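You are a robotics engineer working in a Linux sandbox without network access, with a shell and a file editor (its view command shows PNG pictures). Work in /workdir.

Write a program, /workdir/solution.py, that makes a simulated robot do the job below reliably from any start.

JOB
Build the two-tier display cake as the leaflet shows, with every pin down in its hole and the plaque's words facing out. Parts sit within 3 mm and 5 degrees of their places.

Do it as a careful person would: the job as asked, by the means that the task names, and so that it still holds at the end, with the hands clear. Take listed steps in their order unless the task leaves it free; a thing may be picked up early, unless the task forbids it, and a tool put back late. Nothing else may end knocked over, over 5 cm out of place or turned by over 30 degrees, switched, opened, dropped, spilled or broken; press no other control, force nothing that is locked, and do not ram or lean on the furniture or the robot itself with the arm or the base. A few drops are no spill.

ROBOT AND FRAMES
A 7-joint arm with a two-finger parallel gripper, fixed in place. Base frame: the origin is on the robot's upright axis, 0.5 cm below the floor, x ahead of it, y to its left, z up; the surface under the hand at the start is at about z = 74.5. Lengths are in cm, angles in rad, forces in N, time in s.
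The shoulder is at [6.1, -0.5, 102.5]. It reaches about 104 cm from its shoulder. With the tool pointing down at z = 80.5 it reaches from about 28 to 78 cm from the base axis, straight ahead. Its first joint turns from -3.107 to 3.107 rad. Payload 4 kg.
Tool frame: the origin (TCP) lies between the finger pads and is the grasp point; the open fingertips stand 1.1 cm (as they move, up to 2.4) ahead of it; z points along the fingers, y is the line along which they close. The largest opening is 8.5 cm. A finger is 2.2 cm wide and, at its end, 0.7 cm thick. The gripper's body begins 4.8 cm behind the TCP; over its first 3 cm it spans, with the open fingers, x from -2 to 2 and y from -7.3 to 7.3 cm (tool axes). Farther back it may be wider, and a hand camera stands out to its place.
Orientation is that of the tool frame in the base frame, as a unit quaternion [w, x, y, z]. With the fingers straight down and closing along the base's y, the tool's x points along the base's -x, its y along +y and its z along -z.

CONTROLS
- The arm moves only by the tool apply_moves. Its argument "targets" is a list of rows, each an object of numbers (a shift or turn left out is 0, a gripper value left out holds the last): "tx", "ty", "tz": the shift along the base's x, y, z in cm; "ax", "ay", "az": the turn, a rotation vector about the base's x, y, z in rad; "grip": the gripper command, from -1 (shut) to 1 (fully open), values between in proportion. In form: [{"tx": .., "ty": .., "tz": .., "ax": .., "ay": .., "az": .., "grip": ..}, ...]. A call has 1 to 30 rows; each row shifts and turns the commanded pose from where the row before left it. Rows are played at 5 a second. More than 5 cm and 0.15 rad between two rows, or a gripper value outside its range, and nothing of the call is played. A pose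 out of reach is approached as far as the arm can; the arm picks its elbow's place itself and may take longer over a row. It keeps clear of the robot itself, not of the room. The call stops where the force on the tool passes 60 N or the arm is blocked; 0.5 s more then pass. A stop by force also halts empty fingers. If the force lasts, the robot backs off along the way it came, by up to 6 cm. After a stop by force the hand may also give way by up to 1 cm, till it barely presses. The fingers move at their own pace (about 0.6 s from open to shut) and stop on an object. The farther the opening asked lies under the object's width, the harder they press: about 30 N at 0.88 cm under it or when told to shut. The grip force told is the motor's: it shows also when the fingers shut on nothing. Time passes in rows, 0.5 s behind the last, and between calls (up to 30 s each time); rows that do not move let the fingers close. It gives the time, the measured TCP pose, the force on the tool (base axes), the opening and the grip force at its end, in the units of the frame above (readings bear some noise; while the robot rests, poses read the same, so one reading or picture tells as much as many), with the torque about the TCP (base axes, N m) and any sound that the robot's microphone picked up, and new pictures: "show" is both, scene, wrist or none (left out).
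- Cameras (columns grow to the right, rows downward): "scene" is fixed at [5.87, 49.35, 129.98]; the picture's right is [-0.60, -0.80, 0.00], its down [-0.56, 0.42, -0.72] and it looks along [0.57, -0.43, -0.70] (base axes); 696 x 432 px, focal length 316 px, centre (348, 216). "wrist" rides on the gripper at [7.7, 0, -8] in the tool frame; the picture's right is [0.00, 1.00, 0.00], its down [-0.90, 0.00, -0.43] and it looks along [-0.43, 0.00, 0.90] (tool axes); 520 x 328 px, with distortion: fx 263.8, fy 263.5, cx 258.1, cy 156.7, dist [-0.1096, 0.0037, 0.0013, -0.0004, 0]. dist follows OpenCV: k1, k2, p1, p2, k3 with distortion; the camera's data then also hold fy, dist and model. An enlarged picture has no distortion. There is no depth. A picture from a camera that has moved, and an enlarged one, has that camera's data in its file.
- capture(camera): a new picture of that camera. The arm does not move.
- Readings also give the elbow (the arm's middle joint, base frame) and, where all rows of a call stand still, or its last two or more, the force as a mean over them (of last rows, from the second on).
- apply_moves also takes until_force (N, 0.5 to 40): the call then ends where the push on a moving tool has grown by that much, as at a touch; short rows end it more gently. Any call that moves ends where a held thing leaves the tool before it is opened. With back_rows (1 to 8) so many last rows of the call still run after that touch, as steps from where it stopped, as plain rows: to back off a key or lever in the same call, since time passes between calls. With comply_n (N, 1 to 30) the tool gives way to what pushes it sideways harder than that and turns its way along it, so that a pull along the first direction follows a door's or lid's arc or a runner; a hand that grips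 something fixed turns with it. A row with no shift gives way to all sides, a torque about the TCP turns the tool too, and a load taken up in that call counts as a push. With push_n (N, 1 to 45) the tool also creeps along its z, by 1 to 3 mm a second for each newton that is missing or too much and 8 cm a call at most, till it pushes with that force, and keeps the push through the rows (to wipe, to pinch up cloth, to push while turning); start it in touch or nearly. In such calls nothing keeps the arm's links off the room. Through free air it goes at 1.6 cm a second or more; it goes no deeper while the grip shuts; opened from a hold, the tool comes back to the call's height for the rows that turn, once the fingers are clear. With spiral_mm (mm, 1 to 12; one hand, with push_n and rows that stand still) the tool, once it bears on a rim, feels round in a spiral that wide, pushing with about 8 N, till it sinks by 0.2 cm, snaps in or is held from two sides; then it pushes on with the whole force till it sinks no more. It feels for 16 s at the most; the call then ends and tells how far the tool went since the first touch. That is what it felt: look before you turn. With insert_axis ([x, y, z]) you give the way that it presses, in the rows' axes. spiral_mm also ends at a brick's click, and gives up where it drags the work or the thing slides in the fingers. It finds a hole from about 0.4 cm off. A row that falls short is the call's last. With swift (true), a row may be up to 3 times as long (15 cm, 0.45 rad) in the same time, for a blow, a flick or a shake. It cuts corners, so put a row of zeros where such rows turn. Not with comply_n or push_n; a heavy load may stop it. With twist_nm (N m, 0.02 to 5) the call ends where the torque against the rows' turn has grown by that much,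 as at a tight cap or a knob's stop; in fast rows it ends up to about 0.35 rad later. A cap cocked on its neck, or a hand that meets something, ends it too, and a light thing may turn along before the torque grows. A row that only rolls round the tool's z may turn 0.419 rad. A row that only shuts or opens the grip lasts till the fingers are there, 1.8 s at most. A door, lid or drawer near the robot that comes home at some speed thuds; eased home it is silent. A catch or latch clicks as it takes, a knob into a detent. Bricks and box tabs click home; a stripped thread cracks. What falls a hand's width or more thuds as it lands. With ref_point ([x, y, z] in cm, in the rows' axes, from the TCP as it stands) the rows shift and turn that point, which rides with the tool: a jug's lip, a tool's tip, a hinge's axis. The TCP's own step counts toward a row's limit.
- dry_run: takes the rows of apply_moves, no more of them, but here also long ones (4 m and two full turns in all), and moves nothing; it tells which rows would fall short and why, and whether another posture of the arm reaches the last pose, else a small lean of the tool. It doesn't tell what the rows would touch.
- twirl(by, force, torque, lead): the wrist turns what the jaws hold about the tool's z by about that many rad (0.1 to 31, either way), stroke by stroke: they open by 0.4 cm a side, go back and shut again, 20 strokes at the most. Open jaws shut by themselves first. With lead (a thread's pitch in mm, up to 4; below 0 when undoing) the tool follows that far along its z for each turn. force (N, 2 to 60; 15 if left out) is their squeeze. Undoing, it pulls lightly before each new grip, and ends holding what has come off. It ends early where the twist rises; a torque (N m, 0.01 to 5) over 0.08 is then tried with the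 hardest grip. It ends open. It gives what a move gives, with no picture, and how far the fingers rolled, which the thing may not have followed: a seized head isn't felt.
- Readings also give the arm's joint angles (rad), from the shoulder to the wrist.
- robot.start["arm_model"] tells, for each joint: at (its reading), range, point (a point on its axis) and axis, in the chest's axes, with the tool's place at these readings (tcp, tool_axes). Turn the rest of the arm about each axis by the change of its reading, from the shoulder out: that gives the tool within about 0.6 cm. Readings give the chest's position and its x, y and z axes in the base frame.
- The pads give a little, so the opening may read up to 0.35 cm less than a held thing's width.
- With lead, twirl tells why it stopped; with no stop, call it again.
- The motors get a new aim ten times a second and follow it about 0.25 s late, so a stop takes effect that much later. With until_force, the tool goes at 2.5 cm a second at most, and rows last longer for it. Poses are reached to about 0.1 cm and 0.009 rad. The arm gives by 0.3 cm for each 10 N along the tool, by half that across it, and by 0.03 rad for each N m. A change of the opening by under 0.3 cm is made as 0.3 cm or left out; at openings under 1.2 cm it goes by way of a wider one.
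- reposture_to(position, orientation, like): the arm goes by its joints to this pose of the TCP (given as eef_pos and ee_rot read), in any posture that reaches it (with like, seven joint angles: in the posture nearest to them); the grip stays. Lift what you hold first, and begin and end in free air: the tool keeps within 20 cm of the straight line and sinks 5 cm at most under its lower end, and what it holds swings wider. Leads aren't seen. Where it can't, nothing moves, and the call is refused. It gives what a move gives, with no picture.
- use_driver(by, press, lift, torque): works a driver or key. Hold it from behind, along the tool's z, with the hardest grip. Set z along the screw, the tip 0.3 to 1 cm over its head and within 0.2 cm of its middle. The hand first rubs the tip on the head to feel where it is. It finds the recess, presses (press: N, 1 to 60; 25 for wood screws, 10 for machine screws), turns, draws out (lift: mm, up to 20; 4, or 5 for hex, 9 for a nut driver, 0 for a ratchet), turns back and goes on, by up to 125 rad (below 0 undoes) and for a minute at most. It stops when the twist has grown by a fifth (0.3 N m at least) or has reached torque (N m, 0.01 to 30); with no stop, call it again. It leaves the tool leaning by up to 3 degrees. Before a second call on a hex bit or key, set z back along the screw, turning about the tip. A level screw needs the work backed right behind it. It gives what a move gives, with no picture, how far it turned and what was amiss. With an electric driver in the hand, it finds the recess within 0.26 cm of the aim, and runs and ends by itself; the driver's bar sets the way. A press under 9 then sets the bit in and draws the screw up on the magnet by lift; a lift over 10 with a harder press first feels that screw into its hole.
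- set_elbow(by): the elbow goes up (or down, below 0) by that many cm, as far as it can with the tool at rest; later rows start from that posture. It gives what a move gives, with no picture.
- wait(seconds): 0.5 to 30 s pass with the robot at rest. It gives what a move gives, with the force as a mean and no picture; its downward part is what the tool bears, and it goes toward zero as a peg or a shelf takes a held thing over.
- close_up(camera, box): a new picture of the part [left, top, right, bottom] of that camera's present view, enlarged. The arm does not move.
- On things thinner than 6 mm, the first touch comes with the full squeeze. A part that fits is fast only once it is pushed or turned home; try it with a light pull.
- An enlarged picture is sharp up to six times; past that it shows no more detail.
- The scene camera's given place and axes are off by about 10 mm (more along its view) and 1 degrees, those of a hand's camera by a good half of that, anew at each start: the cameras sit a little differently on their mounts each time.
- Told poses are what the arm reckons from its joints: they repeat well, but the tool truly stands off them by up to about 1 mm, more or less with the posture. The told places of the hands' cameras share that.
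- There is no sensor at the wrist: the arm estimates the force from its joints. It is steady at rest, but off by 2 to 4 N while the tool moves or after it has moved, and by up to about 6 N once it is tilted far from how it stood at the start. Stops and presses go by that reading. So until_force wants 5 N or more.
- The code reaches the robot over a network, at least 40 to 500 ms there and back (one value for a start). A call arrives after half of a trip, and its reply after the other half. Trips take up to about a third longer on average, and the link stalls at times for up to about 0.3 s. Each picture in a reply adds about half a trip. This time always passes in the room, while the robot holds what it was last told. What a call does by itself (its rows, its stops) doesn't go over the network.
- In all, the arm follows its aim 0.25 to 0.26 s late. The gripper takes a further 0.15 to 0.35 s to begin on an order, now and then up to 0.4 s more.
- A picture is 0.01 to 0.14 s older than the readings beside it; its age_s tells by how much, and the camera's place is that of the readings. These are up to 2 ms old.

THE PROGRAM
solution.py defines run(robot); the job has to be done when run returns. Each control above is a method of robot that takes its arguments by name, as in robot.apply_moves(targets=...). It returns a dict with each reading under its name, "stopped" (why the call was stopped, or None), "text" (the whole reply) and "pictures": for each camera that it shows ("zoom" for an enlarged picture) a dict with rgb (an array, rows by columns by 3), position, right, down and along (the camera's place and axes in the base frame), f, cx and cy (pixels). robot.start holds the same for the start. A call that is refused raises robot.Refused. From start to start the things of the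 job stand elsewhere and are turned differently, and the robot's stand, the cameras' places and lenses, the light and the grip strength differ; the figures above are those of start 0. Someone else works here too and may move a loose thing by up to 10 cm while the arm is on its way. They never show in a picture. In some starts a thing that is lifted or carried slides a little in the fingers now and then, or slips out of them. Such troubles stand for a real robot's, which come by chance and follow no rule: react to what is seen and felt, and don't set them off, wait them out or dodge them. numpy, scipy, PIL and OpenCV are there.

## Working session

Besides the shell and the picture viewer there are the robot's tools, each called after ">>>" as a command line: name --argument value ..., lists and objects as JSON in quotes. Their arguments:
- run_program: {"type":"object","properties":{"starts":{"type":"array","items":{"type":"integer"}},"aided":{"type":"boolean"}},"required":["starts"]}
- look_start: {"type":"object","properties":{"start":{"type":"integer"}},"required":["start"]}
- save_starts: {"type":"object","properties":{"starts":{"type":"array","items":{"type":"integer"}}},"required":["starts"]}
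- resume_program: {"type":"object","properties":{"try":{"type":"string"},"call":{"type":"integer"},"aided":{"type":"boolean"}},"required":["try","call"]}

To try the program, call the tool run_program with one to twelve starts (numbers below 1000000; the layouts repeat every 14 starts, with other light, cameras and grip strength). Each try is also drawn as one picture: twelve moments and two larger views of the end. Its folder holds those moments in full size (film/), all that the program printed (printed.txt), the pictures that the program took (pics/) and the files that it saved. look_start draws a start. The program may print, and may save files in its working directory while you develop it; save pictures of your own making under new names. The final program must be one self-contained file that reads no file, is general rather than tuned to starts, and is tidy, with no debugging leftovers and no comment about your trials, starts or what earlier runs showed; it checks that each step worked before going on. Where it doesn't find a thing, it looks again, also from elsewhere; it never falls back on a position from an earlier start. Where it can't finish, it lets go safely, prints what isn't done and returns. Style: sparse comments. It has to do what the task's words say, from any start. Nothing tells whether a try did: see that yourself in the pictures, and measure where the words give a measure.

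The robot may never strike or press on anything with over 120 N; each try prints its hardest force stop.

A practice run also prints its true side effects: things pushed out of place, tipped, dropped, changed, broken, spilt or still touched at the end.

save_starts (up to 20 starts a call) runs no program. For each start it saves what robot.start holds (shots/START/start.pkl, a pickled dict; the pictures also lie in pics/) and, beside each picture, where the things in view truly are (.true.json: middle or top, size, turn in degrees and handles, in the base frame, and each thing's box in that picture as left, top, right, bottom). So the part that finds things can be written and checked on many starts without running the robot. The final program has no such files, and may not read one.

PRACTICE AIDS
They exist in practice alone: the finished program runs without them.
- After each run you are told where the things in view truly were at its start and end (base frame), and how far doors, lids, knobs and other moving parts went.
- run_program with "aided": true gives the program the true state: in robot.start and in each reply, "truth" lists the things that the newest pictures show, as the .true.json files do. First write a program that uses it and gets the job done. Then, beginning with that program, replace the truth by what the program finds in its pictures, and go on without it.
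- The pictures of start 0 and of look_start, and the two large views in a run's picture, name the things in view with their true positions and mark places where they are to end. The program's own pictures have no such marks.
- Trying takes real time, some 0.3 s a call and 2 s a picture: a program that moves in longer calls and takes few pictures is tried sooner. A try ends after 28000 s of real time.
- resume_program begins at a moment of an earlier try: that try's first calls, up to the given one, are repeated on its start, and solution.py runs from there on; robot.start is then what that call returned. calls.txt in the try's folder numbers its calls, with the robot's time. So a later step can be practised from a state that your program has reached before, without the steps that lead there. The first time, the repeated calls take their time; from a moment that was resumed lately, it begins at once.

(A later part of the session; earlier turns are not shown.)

View /workdir/dev/a.png

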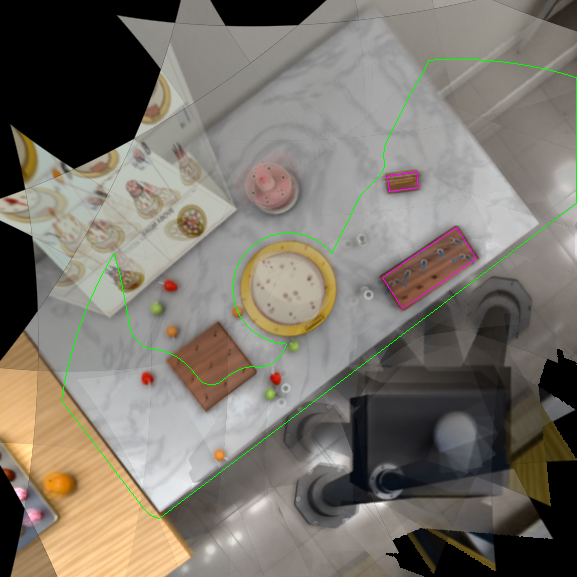

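```bash
cd /workdir && cat dev/src/50_chart.py | head -70; cat dev/src/80_plan.py
```

```text
# ---------------------------------------------------------------- maps

class Chart:
    """A square grid seen from above."""

    def __init__(self, middle, half, step=0.25):
        self.step, self.count = step, int(2 * half / step) + 1
        self.corner = at_height(middle - half, 0)
        self.points = self.point(np.indices((self.count, self.count)).transpose(1, 2, 0))

    def point(self, cells):
        return self.corner + self.step * (cells @ np.eye(2, 3))

    def read(self, image, points):
        cells = np.clip(np.rint((points - self.corner)[..., :2] / self.step).astype(int), 0, self.count - 1)
        return image[cells[..., 0], cells[..., 1]]

    def window(self, middle, radius):
        low, high = (np.maximum((middle - self.corner + r) / self.step, 0).astype(int) for r in (-radius, radius))
        return np.s_[low[0]:high[0] + 2, low[1]:high[1] + 2]

    def evidence(self, views, colour, z, cake=None):
        """A colour layer on the level z, as a mean over the views that see each cell."""
        points = at_height(self.points, z)
        total, seen = np.zeros((2, self.count, self.count), np.float32)
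        for view in views:
            pixels = view.project(points)
            weight = view.sample(view.free, pixels)
            if cake is not None:
                share = np.maximum(cake[2] - points[..., 2:], 0) / (view.origin[2] - points[..., 2:])
                weight *= (share[..., 0] == 0) | (flat_distance(points + share * (view.origin - points), cake) > 9.4)
            total += weight * view.sample(view.layer(colour), pixels)
            seen += weight
        return np.where(seen > 0.5, total / np.maximum(seen, 0.5), np.float32(colour == "light"))

    def ring(self, inner, outer_radius):
        reach = int(outer_radius / self.step)
        radius = self.step * np.hypot(*np.mgrid[-reach:reach + 1, -reach:reach + 1])
        return ((radius >= inner) & (radius <= outer_radius)).astype(np.uint8)

    def ring_mean(self, image, inner, outer_radius):
        ring = self.ring(inner, outer_radius)
        return cv2.filter2D(image, -1, ring / ring.sum())

    def peaks(self, score, least, apart, most):
        """The best places of a score, as (score, point)."""
        score, found = score.copy(), []
        while score.max() > least and len(found) < most:
            found.append((score.max(), self.points.reshape(-1, 3)[score.argmax()]))
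            window = self.window(found[-1][1], apart)
            score[window] *= flat_distance(self.points[window], found[-1][1]) > apart
        return found


@lru_cache(maxsize=None)
def hand_points(opening, coarse):
    spacings = (1.5, 3.0, 3.8) if coarse else (0.6, 1.5, 2.0)
    fingers, linkage, body = (np.vstack([box_points(box, spacing) for box in boxes])
                              for boxes, spacing in zip(hand_boxes(opening), spacings))
    wrist = (abs(body[:, :2]).max(1) == 3.8)
    body[wrist, :2] = 3.9 * unit(body[wrist, :2])
    return fingers, np.r_[linkage, body]


class Relief:
    """The height of everything in the way, widened by three margins; spare scales the two small ones."""

    def __init__(self, chart, heights, spare=1.0):
        self.chart, self.spare = chart, spare
        self.tight, self.near, self.far = (cv2.dilate(heights.astype(np.float32), chart.ring(0, margin))
# ---------------------------------------------------------------- choosing grasps

STEEPEST_LEAN = rad(66)
RELEASE_ROOM = 0.8
HOP_COST = 2.0


@dataclass
class Grasp:
    """The tool's pose in a part's frame, the part's width there, and a cost; or arrays of these."""
    tool: Pose
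    width: np.ndarray
    cost: np.ndarray = 0.0

    def __getitem__(self, index):
        return Grasp(self.tool[index], np.asarray(self.width)[index], np.asarray(self.cost)[index])


def fruit_between_pads(kind, tool, depth, off):
    """Where, in a tool's axes, the pads meet a fruit and how wide it is there: by its body, or else end to end."""
    for points in (kind.body.points, kind.points):
        across = tool.inverse().carry(points)
        ends = across[[across[:, 1].argmin(), across[:, 1].argmax()]]
        middle, (aside, width, deeper) = np.r_[ends.mean(0)[:2], ends[:, 2].max()], np.ptp(ends, axis=0)
        x, y, z = (tool.inverse().carry(outer(np.linspace(-PIN_LENGTH, 0, 13), UP)) - middle).T
        pin_in_the_way = (abs(y) > width / 2) & (abs(x - off) < 1.45) & (z < depth + 0.35)
        if aside / 2 + abs(off) < 0.85 and np.hypot(aside, deeper) < 0.33 * width and not pin_in_the_way.any():
            return middle, width
    return None, 0


def grasp_at(kind, grip, spot, angle, skew, side):
    """One grasp of a part, or None if the pads would not hold it."""
    depth, off = spot[0], spot[1] * np.copysign(1, np.sin(2 * angle))
    tool = Pose(grip.height * UP, rot_z(side) @ rot(skew * AHEAD) @ rot(angle * LEFT) @ TOOL_DOWN)
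    middle, width = np.zeros(3), grip.width or kind.width(grip.height)
    if kind.round:
        middle, width = fruit_between_pads(kind, tool, depth, off)
    if middle is None:
        return None
    tool = tool @ Pose(middle + [off, 0, depth - finger_tip(width)])
    return tool, round(width, 1), grip.cost + abs(skew) + 0.7 * max(1 - depth, 0) + abs(off)


@lru_cache(maxsize=None)
def grasps_of(kind):
    sides = circle(2) if kind is PLAQUE else circle(24)[:24 // kind.symmetry]
    found = [grasp_at(kind, grip, *choice) for grip in kind.grips
             for choice in product(grip.spots, rad(grip.angles), rad(grip.skews), sides)]
    tools, widths, costs = zip(*filter(None, found))
    return Grasp(Pose.gather(tools), np.array(widths), np.array(costs))


@dataclass
class Plan:
    """How to take a part, and either the seat it goes into or where it is put down for a new grasp."""
    cost: float
    tool: Pose = None
    grasp: Grasp = None
    room: float = 0.0
    seat: Seat = None
    rest: Pose = None


def cheapest(plans):
    return min(plans, key=lambda plan: plan.cost, default=Plan(np.inf))


class Planner:
    """Weighs the ways of handling one part among everything else on the table."""

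    def __init__(self, kinematics, scene, part, spare=1.0):
        self.kin, self.scene, self.part, self.kind = kinematics, scene, part, part.kind
        self.relief = scene.relief(part, spare)

    def access(self, poses, grasps, room, lift=2.5):
        """For poses of the part and grasps: the least cost over the part's symmetric turns, and its pose so turned."""
        turned = poses[:, None] @ Pose(R=rot_z(circle(self.kind.symmetry)))
        up = turned.R[..., 2, :]
        lean, slant = np.arccos(np.clip(-up @ grasps.tool.z.T, -1, 1)), abs(up @ grasps.tool.y.T)
        cost = np.full(lean.shape, np.inf)
        for width in np.unique(grasps.width):
            options = np.argwhere((lean < STEEPEST_LEAN) & (slant < 0.27) & (grasps.width == width))
            for first in range(0, len(options), 1000):
                i, j, k = options[first:first + 1000].T
                tools = turned[i, j] @ grasps.tool[k]
                way = tools, tools.shifted(lift * UP), self.kin.drawn_in(tools.shifted((lift + 5) * UP), 1.5)
                slack = np.min([self.kin.slack(stop) for stop in way], 0)
                reached = slack > 0.13 * self.relief.spare - 0.1
                i, j, k, tools, slack = (values[reached] for values in (i, j, k, tools, slack))
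                crowding = self.relief.crowding(tools, width, room)
                cost[i, j, k] = ramp(slack, 0.3, 0) + 0.6 * crowding + self.kin.misgiving(tools)
        cost += 0.6 * lean ** 2 + 2.5 * slant
        return cost.min(1), turned[np.arange(len(cost))[:, None], cost.argmin(1)]

    def seating(self, poses, grasps):
        """As access, for seats. The camera should see the pin; a fruit may be let go with it most of the way in."""
        rise = 0.45 * self.kind.round * UP
        cost, turned = self.access(poses.shifted(rise), grasps, RELEASE_ROOM, 7.5 if self.kind is PLAQUE else 2.5)
        pin_angle = np.arcsin(-grasps.tool.x[:, 2]) + (0 if self.kind.round else rad(20))
        return cost + 0.5 * ramp(pin_angle, rad(25), rad(5)) + 3 * ramp(pin_angle, rad(9), 0), turned.shifted(-rise)

    def rests(self):
        """For each of the best places to put the part down, the poses in which it can rest there."""
        scene, kind = self.scene, self.kind
        stand = [scene.plaque_stand @ Pose(R=rot_z(circle(2)))] if kind is PLAQUE and scene.plaque_stand else []
        return stand + [Pose.gather([kind.resting(spot, circle(12), tilt) for tilt in kind.rests])
                        for spot in scene.open_spots(self.part, self.kin.shoulder)]

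    def plan(self, seats):
        """The best way to take the part on toward one of the seats, or just out of the way if there are none."""
        kind, grasps, pose = self.kind, grasps_of(self.kind), self.part.pose
        if kind.symmetry == 24:
            pose = Pose(pose.p, rot_z(bearing(pose.z)) @ rot(angle_between(pose.z, UP) * LEFT))
        (wide, wide_pose), (narrow, narrow_pose) = (self.access(pose[None], grasps, room) for room in (1.3, 0.6))
        taking = np.minimum(wide[0], narrow[0] + 0.5) + grasps.cost

        def with_grasp(k, further_cost, **goal):
            turned, room = (wide_pose, 1.3) if wide[0, k] < narrow[0, k] + 0.5 else (narrow_pose, 0.6)
            return Plan(taking[k] + further_cost, turned[0, k] @ grasps.tool[k], grasps[k], room, **goal)

        final = np.flatnonzero((abs(grasps.tool.y[:, 2]) < 0.2) & (grasps.tool.z[:, 2] < -0.45))
        seating = np.full((1, len(final)), np.inf)
        if seats:
            seating = self.seating(Pose.gather([self.scene.pose_of(seat) for seat in seats]), grasps[final])[0]
        if kind is SMALL_CAKE and not self.part.upright:  # its turn is known only once it stands
            seats = []
        best = cheapest(with_grasp(k, cost, seat=seat)
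                        for seat, costs in zip(seats, seating) for k, cost in zip(final, costs))
        if kind is PLAQUE and self.scene.plaque_stand and not self.part.upright:
            seating = np.r_[seating, 1 + self.access(self.rests()[0], grasps[final], RELEASE_ROOM)[0]]
        usable = np.array([k for k in np.argsort(taking)[:120] if taking[k] < np.inf], int)
        for number, rests in enumerate(self.rests() if len(usable) else []):
            if best.cost < HOP_COST + 2.0 + 0.7 * number:
                break
            way = flat_distance(kind.centre(rests), kind.centre(pose))
            retaking = self.access(rests.shifted(-0.12 * kind.round * UP), grasps[final], 1.5)[0]
            onward = np.interp((retaking + grasps.cost[final] + seating.min(0)).min(1), [0, 6, 15], [0, 6, 7.5])
            onward += 0.2 * (np.roll(onward, -12) - onward)  # it may tip over into its next rest
            unchanged = (way < 4) & (rests.z @ pose.z > 0.9) & ((rests.x @ pose.x > 0) | (kind is not PLAQUE))
            onward += np.where(unchanged, np.inf, 0.7 * angle_between(rests.z, UP) + 0.01 * way)
            further = HOP_COST + self.access(rests, grasps[usable], RELEASE_ROOM)[0] + onward[:, None]
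            i, k = np.unravel_index(np.argmin(further + taking[usable]), further.shape)
            best = cheapest([best, with_grasp(usable[k], further[i, k], rest=rests[i])])
        return best

    def places_to_put_down(self, grasp, first_choice):
        for rests in [first_choice[None]] + self.rests():
            cost, turned = self.access(rests.shifted(0.15 * UP), grasp[None], RELEASE_ROOM)
            if cost.min() < np.inf:
                yield turned[np.argmin(cost[:, 0] + angle_between(rests.z, UP)), 0]
```

```bash
cd /workdir && cat dev/src/90_job.py; cat dev/t_plan.py; grep scene runs/043_start110/out.txt | cut -c400-; tail -5 runs/043_start110/out.txt | cut -c1-200
```

```text
# ---------------------------------------------------------------- handling

SQUEEZE = 0.9
SLACK_GRIP, FIRM_GRIP = 8.0, 18.5  # N
HOVER = 7.0
ON_THE_RIM = PIN_LENGTH + 0.12
PROBES = [[(0, 0)], [(0, 0), (0.27, 0), (-0.27, 0)], [(0.14, 0.24), (0.14, -0.24), (-0.14, -0.24), (-0.14, 0.24)],
          [(0, 0), (0.52, 0), (-0.52, 0)]]


def way_up(tool):
    """Upward, along the faces of the pads."""
    return unit(UP - tool.y * tool.y[2])


def centred(kind, in_tool, grasp):
    """A part's pose in the tool frame once the pads have pushed it into line."""
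    due = grasp.tool.inverse()
    turn = rot(swing(in_tool.z, in_tool.z * [1, 0, 1])) if kind in (PILLAR, CANDLE) else np.eye(3)
    return kind.about(np.where(LEFT > 0, kind.centre(due), kind.centre(in_tool)), turn @ in_tool.R)


class Hand:
    """Takes, carries and sets down one part at a time."""

    def __init__(self, surveyor):
        self.surveyor, self.mover, self.scene = surveyor, surveyor.mover, surveyor.scene
        self.arm, self.camera, self.kin = surveyor.arm, surveyor.camera, surveyor.kin
        self.part = self.grasp = self.as_taken = None
        self.pin_seen = False

    def held_pose(self):
        return self.arm.pose @ self.grasp.tool.inverse()

    def hold(self, part, grasp):
        self.part, self.grasp = part, grasp
        self.arm.load = grasp.tool.inverse().carry(part.kind.points) if part else NOTHING

    def go_above(self, tool, way, relief):
        stops = self.kin.drawn_in(tool.shifted(outer([4.0, 6.0, 8.0, 11.0], way)))
        roomy = relief.roomy(stops, self.arm.opening, self.arm.load)
        self.mover.travel(stops[roomy.argmax() if roomy.any() else 2], relief)

    def rise(self, heights, way):
        self.arm.play(self.kin.drawn_in(self.arm.pose.shifted(outer(heights, way)), 0.4))

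    def squeeze(self, kind, width):
        """Closes the fingers on a part; on the small cake, which a full grip can crush, no harder than needed."""
        for under in (0.3, 0.42, 0.54, 0.66) if kind is SMALL_CAKE else ():
            self.arm.set_opening(width - under)
            trace("squeeze", under, self.arm.opening, self.arm.grip_force)
            if self.arm.grip_force > FIRM_GRIP:
                return
            self.arm.set_opening(width + 0.4)
        self.arm.set_opening(width - SQUEEZE)

    def grip(self, part, plan):
        arm, kind, tool = self.arm, part.kind, plan.tool
        arm.set_opening(plan.grasp.width + plan.room)
        overhung = kind is SMALL_CAKE and not part.upright
        way = unit(way_up(tool) - overhung * tool.z)
        self.go_above(tool, way, self.scene.relief())
        above = arm.pose
        try:
            if not arm.slide(tool.shifted(2.5 * way), until_force=12):
                raise Setback(f"something is in the way to the {kind.name}")
            view = self.camera.close(part.centre, kind.reach + 0.7)
            seen = refit(kind, part.pose, [view], [0.1, 0.1, 0.03, 0.005, 0.005, 0.005], sunk=part.upright)
            if seen is None or norm(kind.centre(seen) - part.centre) > 0.55:
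                self.scene.lost_at[kind] = part.centre
                raise Setback(f"the {kind.name} has been moved")
            shift = kind.centre(seen) - part.centre
            trace("last look", shift @ tool.R)
            flat = kind in (PLAQUE, CANDLE) and not part.upright  # the fingertips have to brush the ground
            part.pose, tool = part.pose.shifted(shift), tool.shifted(shift - 0.15 * flat * UP)
            arm.play(tool.shifted(outer(np.linspace(2.3, 0, 8), way)), until_force=8)
            if not arm.stopped and norm(arm.pose.p - tool.p) > 0.25:
                arm.slide(tool, 0.3, until_force=8)
            if norm(arm.pose.p - tool.p) > 0.5:
                raise Setback(f"the fingers did not get down to the {kind.name}")
            if arm.stopped and not flat:
                arm.slide(arm.pose.shifted(0.2 * UP))
            narrowest = kind.width(kind.middle) if kind.round else plan.grasp.width
            self.squeeze(kind, narrowest)
            trace("gripped", arm.opening, plan.grasp.width, arm.grip_force, (arm.pose.p - tool.p) @ tool.R)
            if not narrowest - 0.5 < arm.opening < plan.grasp.width + 0.45:
                arm.set_opening(max(arm.opening, plan.grasp.width) + plan.room)
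                raise Setback(f"the fingers missed the {kind.name}")
        except TROUBLE:
            arm.slide(above)
            self.kin.failures.append(tool)
            raise
        self.scene.loose.remove(part)
        self.scene.lost_at.pop(kind, None)
        in_tool = centred(kind, arm.pose.inverse() @ part.pose, plan.grasp)
        self.hold(part, Grasp(in_tool.inverse(), min(plan.grasp.width, arm.opening + 0.25)))
        self.as_taken, self.pin_seen = self.grasp, False

    def lift(self):
        axis = self.held_pose().z
        self.rise([0.3, 0.7, 1.2, 1.8, 2.8, 4.0], axis if 0.9 < axis[2] < 0.997 else UP)

    def has_part(self):
        """Whether the part is still held; fingers that have gone slack are shut again first."""
        arm = self.arm
        for _ in range(3):
            if self.part and (arm.slipped or arm.grip_force < SLACK_GRIP):
                arm.set_opening(arm.asked)
        if self.part and (arm.opening < self.grasp.width - 0.55 or arm.grip_force < 1.5):
            self.scene.lost_at[self.part.kind] = arm.pose.p
            arm.set_opening(self.grasp.width + RELEASE_ROOM)
            self.hold(None, None)
        return self.part is not None

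    def check_grasp(self):
        """Sees how the part lies in the fingers now."""
        arm, kind = self.arm, self.part.kind
        if not self.has_part():
            raise Setback(f"the {kind.name} slipped out of the fingers")
        view = self.camera.close(kind.centre(self.held_pose()), kind.reach + 0.5)
        pose = arm.pose @ self.as_taken.tool.inverse()
        seen = refit_held(kind, pose, view)
        trace("in hand", Part(kind, seen or pose), seen and (kind.centre(seen) - kind.centre(pose)) @ arm.pose.R, seen and np.degrees(rotvec(seen.R @ pose.R.T) @ arm.pose.R))
        if seen:
            self.hold(self.part, Grasp(seen.inverse() @ arm.pose, self.grasp.width))
        self.pin_seen |= not kind.round or pin_evidence(kind, self.held_pose()[None], view)[0] > 0.05

    def planner(self):
        return Planner(self.kin, self.scene, self.part, spare=0.4)

    def feel_down(self, pose, start):
        """Lowers the held part to a pose, gently from a height on; gives the height at which it touched."""
        arm, tool, end = self.arm, pose @ self.grasp.tool, -1.0
        above = tool.shifted(max(arm.pose.p[2] - tool.p[2] - 4.5, start + 0.2) * UP)
        if arm.play([*line(arm.pose, above, 2), *line(above, tool.shifted((start + 0.1) * UP), 2)], until_force=12):
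            arm.play(tool.shifted(outer(np.arange(start, end, -0.12), UP)), until_force=6)
        trace("felt", arm.pose.p - tool.p, bool(arm.stopped), "F")
        height = arm.pose.p[2] - tool.p[2]
        if not arm.stopped and height > end + 0.35:
            arm.slide(arm.pose.shifted((height - end) * UP))
            return height + 0.1
        return height if arm.stopped else np.inf

    def press(self, pose):
        """Pushes the held part gently down toward a pose as long as it gives way; gives the height that is left."""
        arm, tool = self.arm, pose @ self.grasp.tool
        for _ in range(6):
            height = arm.pose.p[2]
            arm.slide(Pose(at_height(tool.p, height - (0.5 if self.part.kind is CANDLE else 0.65)), tool.R), 0.2)
            trace("press", arm.pose.p - tool.p, "F")
            if height - arm.pose.p[2] < 0.1:
                break
        return arm.pose.p[2] - tool.p[2]

    def let_go(self):
        arm = self.arm
        arm.set_opening(max(arm.opening, self.grasp.width) + RELEASE_ROOM)
        self.hold(None, None)
        self.rise([0.4, 1.0, 1.8, 2.8, 4.2, 6.0], way_up(arm.pose))

    def put_down(self, first_choice):
        kind, planner = self.part.kind, self.planner()
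        for rest in planner.places_to_put_down(self.grasp, first_choice):
            tool = rest @ self.grasp.tool
            self.go_above(tool, way_up(tool), planner.relief)
            touch = self.feel_down(rest, 0.7 if rest.z[2] < 0.9 else PIN_LENGTH + 0.5)
            if touch < (1.6 if kind is SMALL_CAKE else 0.72):
                self.scene.loose.insert(0, Part(kind, rest))
                return self.let_go()
            self.lift()
            self.check_grasp()
        raise Setback(f"there is no place to put the {kind.name} down")

    def see_cake(self, relief):
        """Checks the cake's place from above a seat; the small cake hides it there, so that is moved to each side."""
        above, views = self.arm.pose, [self.camera.wide()]
        if self.part.kind is SMALL_CAKE:
            for side in (-1, 1):
                with suppress(Setback):
                    self.mover.travel(self.kin.drawn_in(above.shifted(side * 11 * above.y + 3 * UP)), relief)
                    views.append(self.camera.wide())
            self.mover.travel(above, relief)
        return self.scene.track_cake(views)

    def hover(self, seat, turn):
        """Brings the part over its seat and looks at both; gives the pose that the part is to take."""
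        scene, kind = self.scene, self.part.kind
        for looked_around in (False, True):
            planner = self.planner()
            cost, turned = planner.seating((scene.pose_of(seat) @ Pose(R=rot_z(turn)))[None], self.grasp[None])
            if cost.min() == np.inf:
                raise Setback(f"the {kind.name} cannot be seated as it is held")
            on_cake = scene.cake.inverse() @ turned[0, 0]
            above = (turned[0, 0] @ self.grasp.tool).shifted((HOVER - min(seat.place[2], 0)) * UP)
            self.mover.travel(self.kin.drawn_in(above), planner.relief)
            if self.see_cake(planner.relief) or looked_around:
                self.check_grasp()
                return scene.cake @ on_cake
            if kind is SMALL_CAKE:  # it would swing in the fingers while the hand looks around
                raise Setback("the large cake has been moved")
            self.surveyor.find_cake_again()

    def find_hidden_pins(self, seat):
        """The turn in which the small cake's pins, set a little aside, meet the pillars' rims; and at what height."""
        found = []
        for turn in rad([0, 60]):
            found.append((self.feel_down(self.hover(seat, turn) @ Pose(R=rot_z(rad(13.5))), PIN_LENGTH + 0.6), turn))
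            self.lift()
            if found[-1][0] == np.inf:
                raise Setback("the small cake finds no pillars under it")
            if found[-1][0] > 0.8:
                break
        return max(found)

    def insert(self, seat):
        """Feels for the seat's hole with the pin, at first where it is seen and then around that place."""
        arm, kind = self.arm, self.part.kind
        rim, turn = self.find_hidden_pins(seat) if kind is SMALL_CAKE else (ON_THE_RIM, 0.0)
        for offsets in PROBES:
            seen = self.hover(seat, turn)
            if not self.pin_seen:
                raise Setback(f"the pin of the {kind.name} does not point down")
            across = unit(at_height(arm.pose.y, 0))
            for goal in seen.shifted(offsets @ np.array([np.cross(UP, across), across])):
                depth = rim - self.feel_down(goal, rim + 0.4)
                if depth > (-0.3 if kind is CANDLE else 0.2):
                    depth = rim - self.press(goal)
                if depth > (0.25 if kind is CANDLE else 0.58):  # a candle that sticks would lift the small cake
                    return self.leave(seat, goal)
                if depth < -0.5:
                    break
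                arm.slide(arm.pose.shifted((0.55 + max(depth, 0)) * UP), 0.4)
            self.lift()
        seat.doubtful = kind in (PILLAR, CANDLE)
        raise Setback(f"the {kind.name} does not go into its seat")

    def leave(self, seat, goal):
        """Lets the part go in its seat and sees whether it is home."""
        kind = self.part.kind
        self.let_go()
        view = self.camera.close(kind.centre(goal), kind.reach + 0.7)
        pose = refit(kind, goal, [view], [0.05, 0.05, 0.2, 0.01, 0.01, 0.01], sunk=True)
        seat.filled = pose is not None and self.scene.is_home(seat, pose)
        trace("seated", seat.filled, Part(kind, goal), pose and pose.p - goal.p)
        if not seat.filled:
            seat.doubtful = True
            self.scene.loose.insert(0, Part(kind, goal))


# ---------------------------------------------------------------- the job

class Builder:
    """Works through the leaflet."""

    def __init__(self, surveyor):
        self.surveyor, self.scene, self.hand = surveyor, surveyor.scene, Hand(surveyor)

    def plan(self, part, seats):
        plan = Planner(self.surveyor.kin, self.scene, part).plan(seats)
        if plan.cost > 8:
            tight = Planner(self.surveyor.kin, self.scene, part, spare=0.6).plan(seats)
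            plan = tight if tight.cost + 3 < plan.cost else plan
        trace("plan", plan)
        return plan

    def advance(self, seats):
        """Takes one part a step closer to one of some empty seats of its kind."""
        scene, hand, kind = self.scene, self.hand, seats[0].kind
        part = next((part for part in scene.loose if part.kind is kind), None)
        if part is None:
            raise Setback(f"no loose {kind.name} is in sight")
        self.surveyor.measure(part)
        scene.loose.remove(part)
        seat = scene.seat_under(kind, part.pose)
        if seat and scene.is_home(seat, part.pose):
            seat.filled = True
            return
        scene.loose.append(part)
        seats = [seat] if seat else [seat for seat in seats if not seat.doubtful] or seats
        plan = self.plan(part, seats)
        if plan.cost == np.inf:
            seat, (part, plan) = None, self.way_out(part, seats)
        hand.grip(part, plan)
        if seat:
            goal = Pose(scene.pose_of(seat).p, rot(swing(part.pose.z, UP)) @ part.pose.R)
            hand.press(goal)
            return hand.leave(seat, goal)
        hand.lift()
        hand.check_grasp()
        if plan.seat:
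            return hand.insert(plan.seat)
        hand.put_down(plan.rest)

    def way_out(self, part, seats):
        """A neighbour of a part and a plan to move it away, or else the part itself and a very tight grasp."""
        for other in sorted(self.scene.loose, key=lambda other: flat_distance(other.centre, part.centre)):
            if other is not part and flat_distance(other.centre, part.centre) < 7 + other.kind.reach:
                self.surveyor.measure(other)
                if (plan := self.plan(other, seats if other.kind is part.kind else [])).cost < np.inf:
                    return other, plan
        if (plan := Planner(self.surveyor.kin, self.scene, part, spare=0.3).plan(seats)).cost < np.inf:
            return part, plan
        raise Setback(f"the {part.kind.name} cannot be gripped where it lies")

    def recover(self):
        if self.hand.has_part():
            self.hand.put_down(self.hand.part.pose)
        self.surveyor.survey()

    def fill(self, kind):
        seats, setback = [seat for seat in self.scene.seats if seat.kind is kind], None
        for _ in range(8 + 5 * len(seats)):
            empty = [seat for seat in seats if not seat.filled]
            if not empty:
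                return
            try:
                if setback:
                    self.recover()
                setback = self.advance(empty)
            except TROUBLE as error:
                setback = error
                trace("SETBACK", error)
        raise Setback(setback or f"the {kind.name} could not be seated")

    def undone(self):
        return [seat for seat in self.scene.seats if not seat.filled]

    def build(self):
        for _ in range(3):
            for kind in dict.fromkeys(seat.kind for seat in self.undone()):
                self.fill(kind)
            self.surveyor.inspect()
            if not self.undone():
                return

    def withdraw(self):
        """Sets down whatever is still held and takes the hand away from the cake."""
        hand, scene, arm, kin = self.hand, self.scene, self.hand.arm, self.hand.kin
        with suppress(*TROUBLE):
            if hand.has_part():
                hand.put_down(hand.part.pose)
        for spot in scene.open_spots(None, kin.shoulder):
            with suppress(Setback):
                above = Pose(spot + 24 * UP, rot_z(bearing(spot - kin.shoulder)) @ TOOL_DOWN)
                hand.mover.travel(kin.drawn_in(above), scene.relief())
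                break
        with suppress(Setback):
            if hand.has_part():
                arm.slide(Pose(at_height(arm.pose.p, scene.table), arm.pose.R), 0.4, until_force=6)
                hand.let_go()


def run(robot):
    arm = Arm(robot)
    surveyor = Surveyor(Mover(arm, Camera(robot, arm), Kinematics(robot.start)))
    try:
        surveyor.set_up(View(robot.start["pictures"]["scene"], Mount()))
    except TROUBLE as error:
        return print(f"Nothing is done: {error}.")
    trace("scene", surveyor)
    builder = Builder(surveyor)
    try:
        builder.build()
    except TROUBLE as error:
        print(f"Stopped: {error}.")
    finally:
        builder.withdraw()
    missing = ", ".join(seat.kind.name for seat in builder.undone())
    print(f"Not in place: {missing}." if missing else "The cake is built.")
from lib import *
for n in sys.argv[1:]:
    n,*calls=n.split(':'); r=Run(n.replace('/','_start')); S=states(r)
    for i,s in enumerate(S):
        if s['tag']=='plan' and (not calls or str(s['n']) in calls[0].split(',')):
            sc,_=scene_at(r,s['n'],'plan'); m=[x for x in S[:i] if x['tag']=='measured'][-1]['part'][0]; k=KINDS[m[0]]
            part=min([p for p in sc.loose if p.kind is k],key=lambda p:norm(p.pose.p-m[1][0])); t=time.time()
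            P=Planner(r.kin,sc,part); pl=P.plan([x for x in sc.seats if x.kind is k and not x.filled])
            print(n,s['n'],k.name[:6],part.centre,tilt(part.pose),fplan(pl),round(time.time()-t,1))
4.3 70.8 75.7]; straw[20.1 77.3 75.7]; small[51.3 -2.4 79.3]
[316 p93 t683] in hand plaque [69.76 12.96 82.33] tilt 0.3 [-0.01  0.02  0.02] [ 0.12 -0.2   0.02]
[319 p93 t695] felt [-0.03  0.01 -0.16] True F[-1.4 -1.1  2.7]
Stopped: the plaque could not be seated.
Not in place: plaque, strawberry, strawberry, strawberry, green melon ball, green melon ball, green melon ball, orange melon ball, orange melon ball, orange melon ball, pillar, pillar, pillar, small c
[323 p93 t709] END 0 real 460 cpu 83
```

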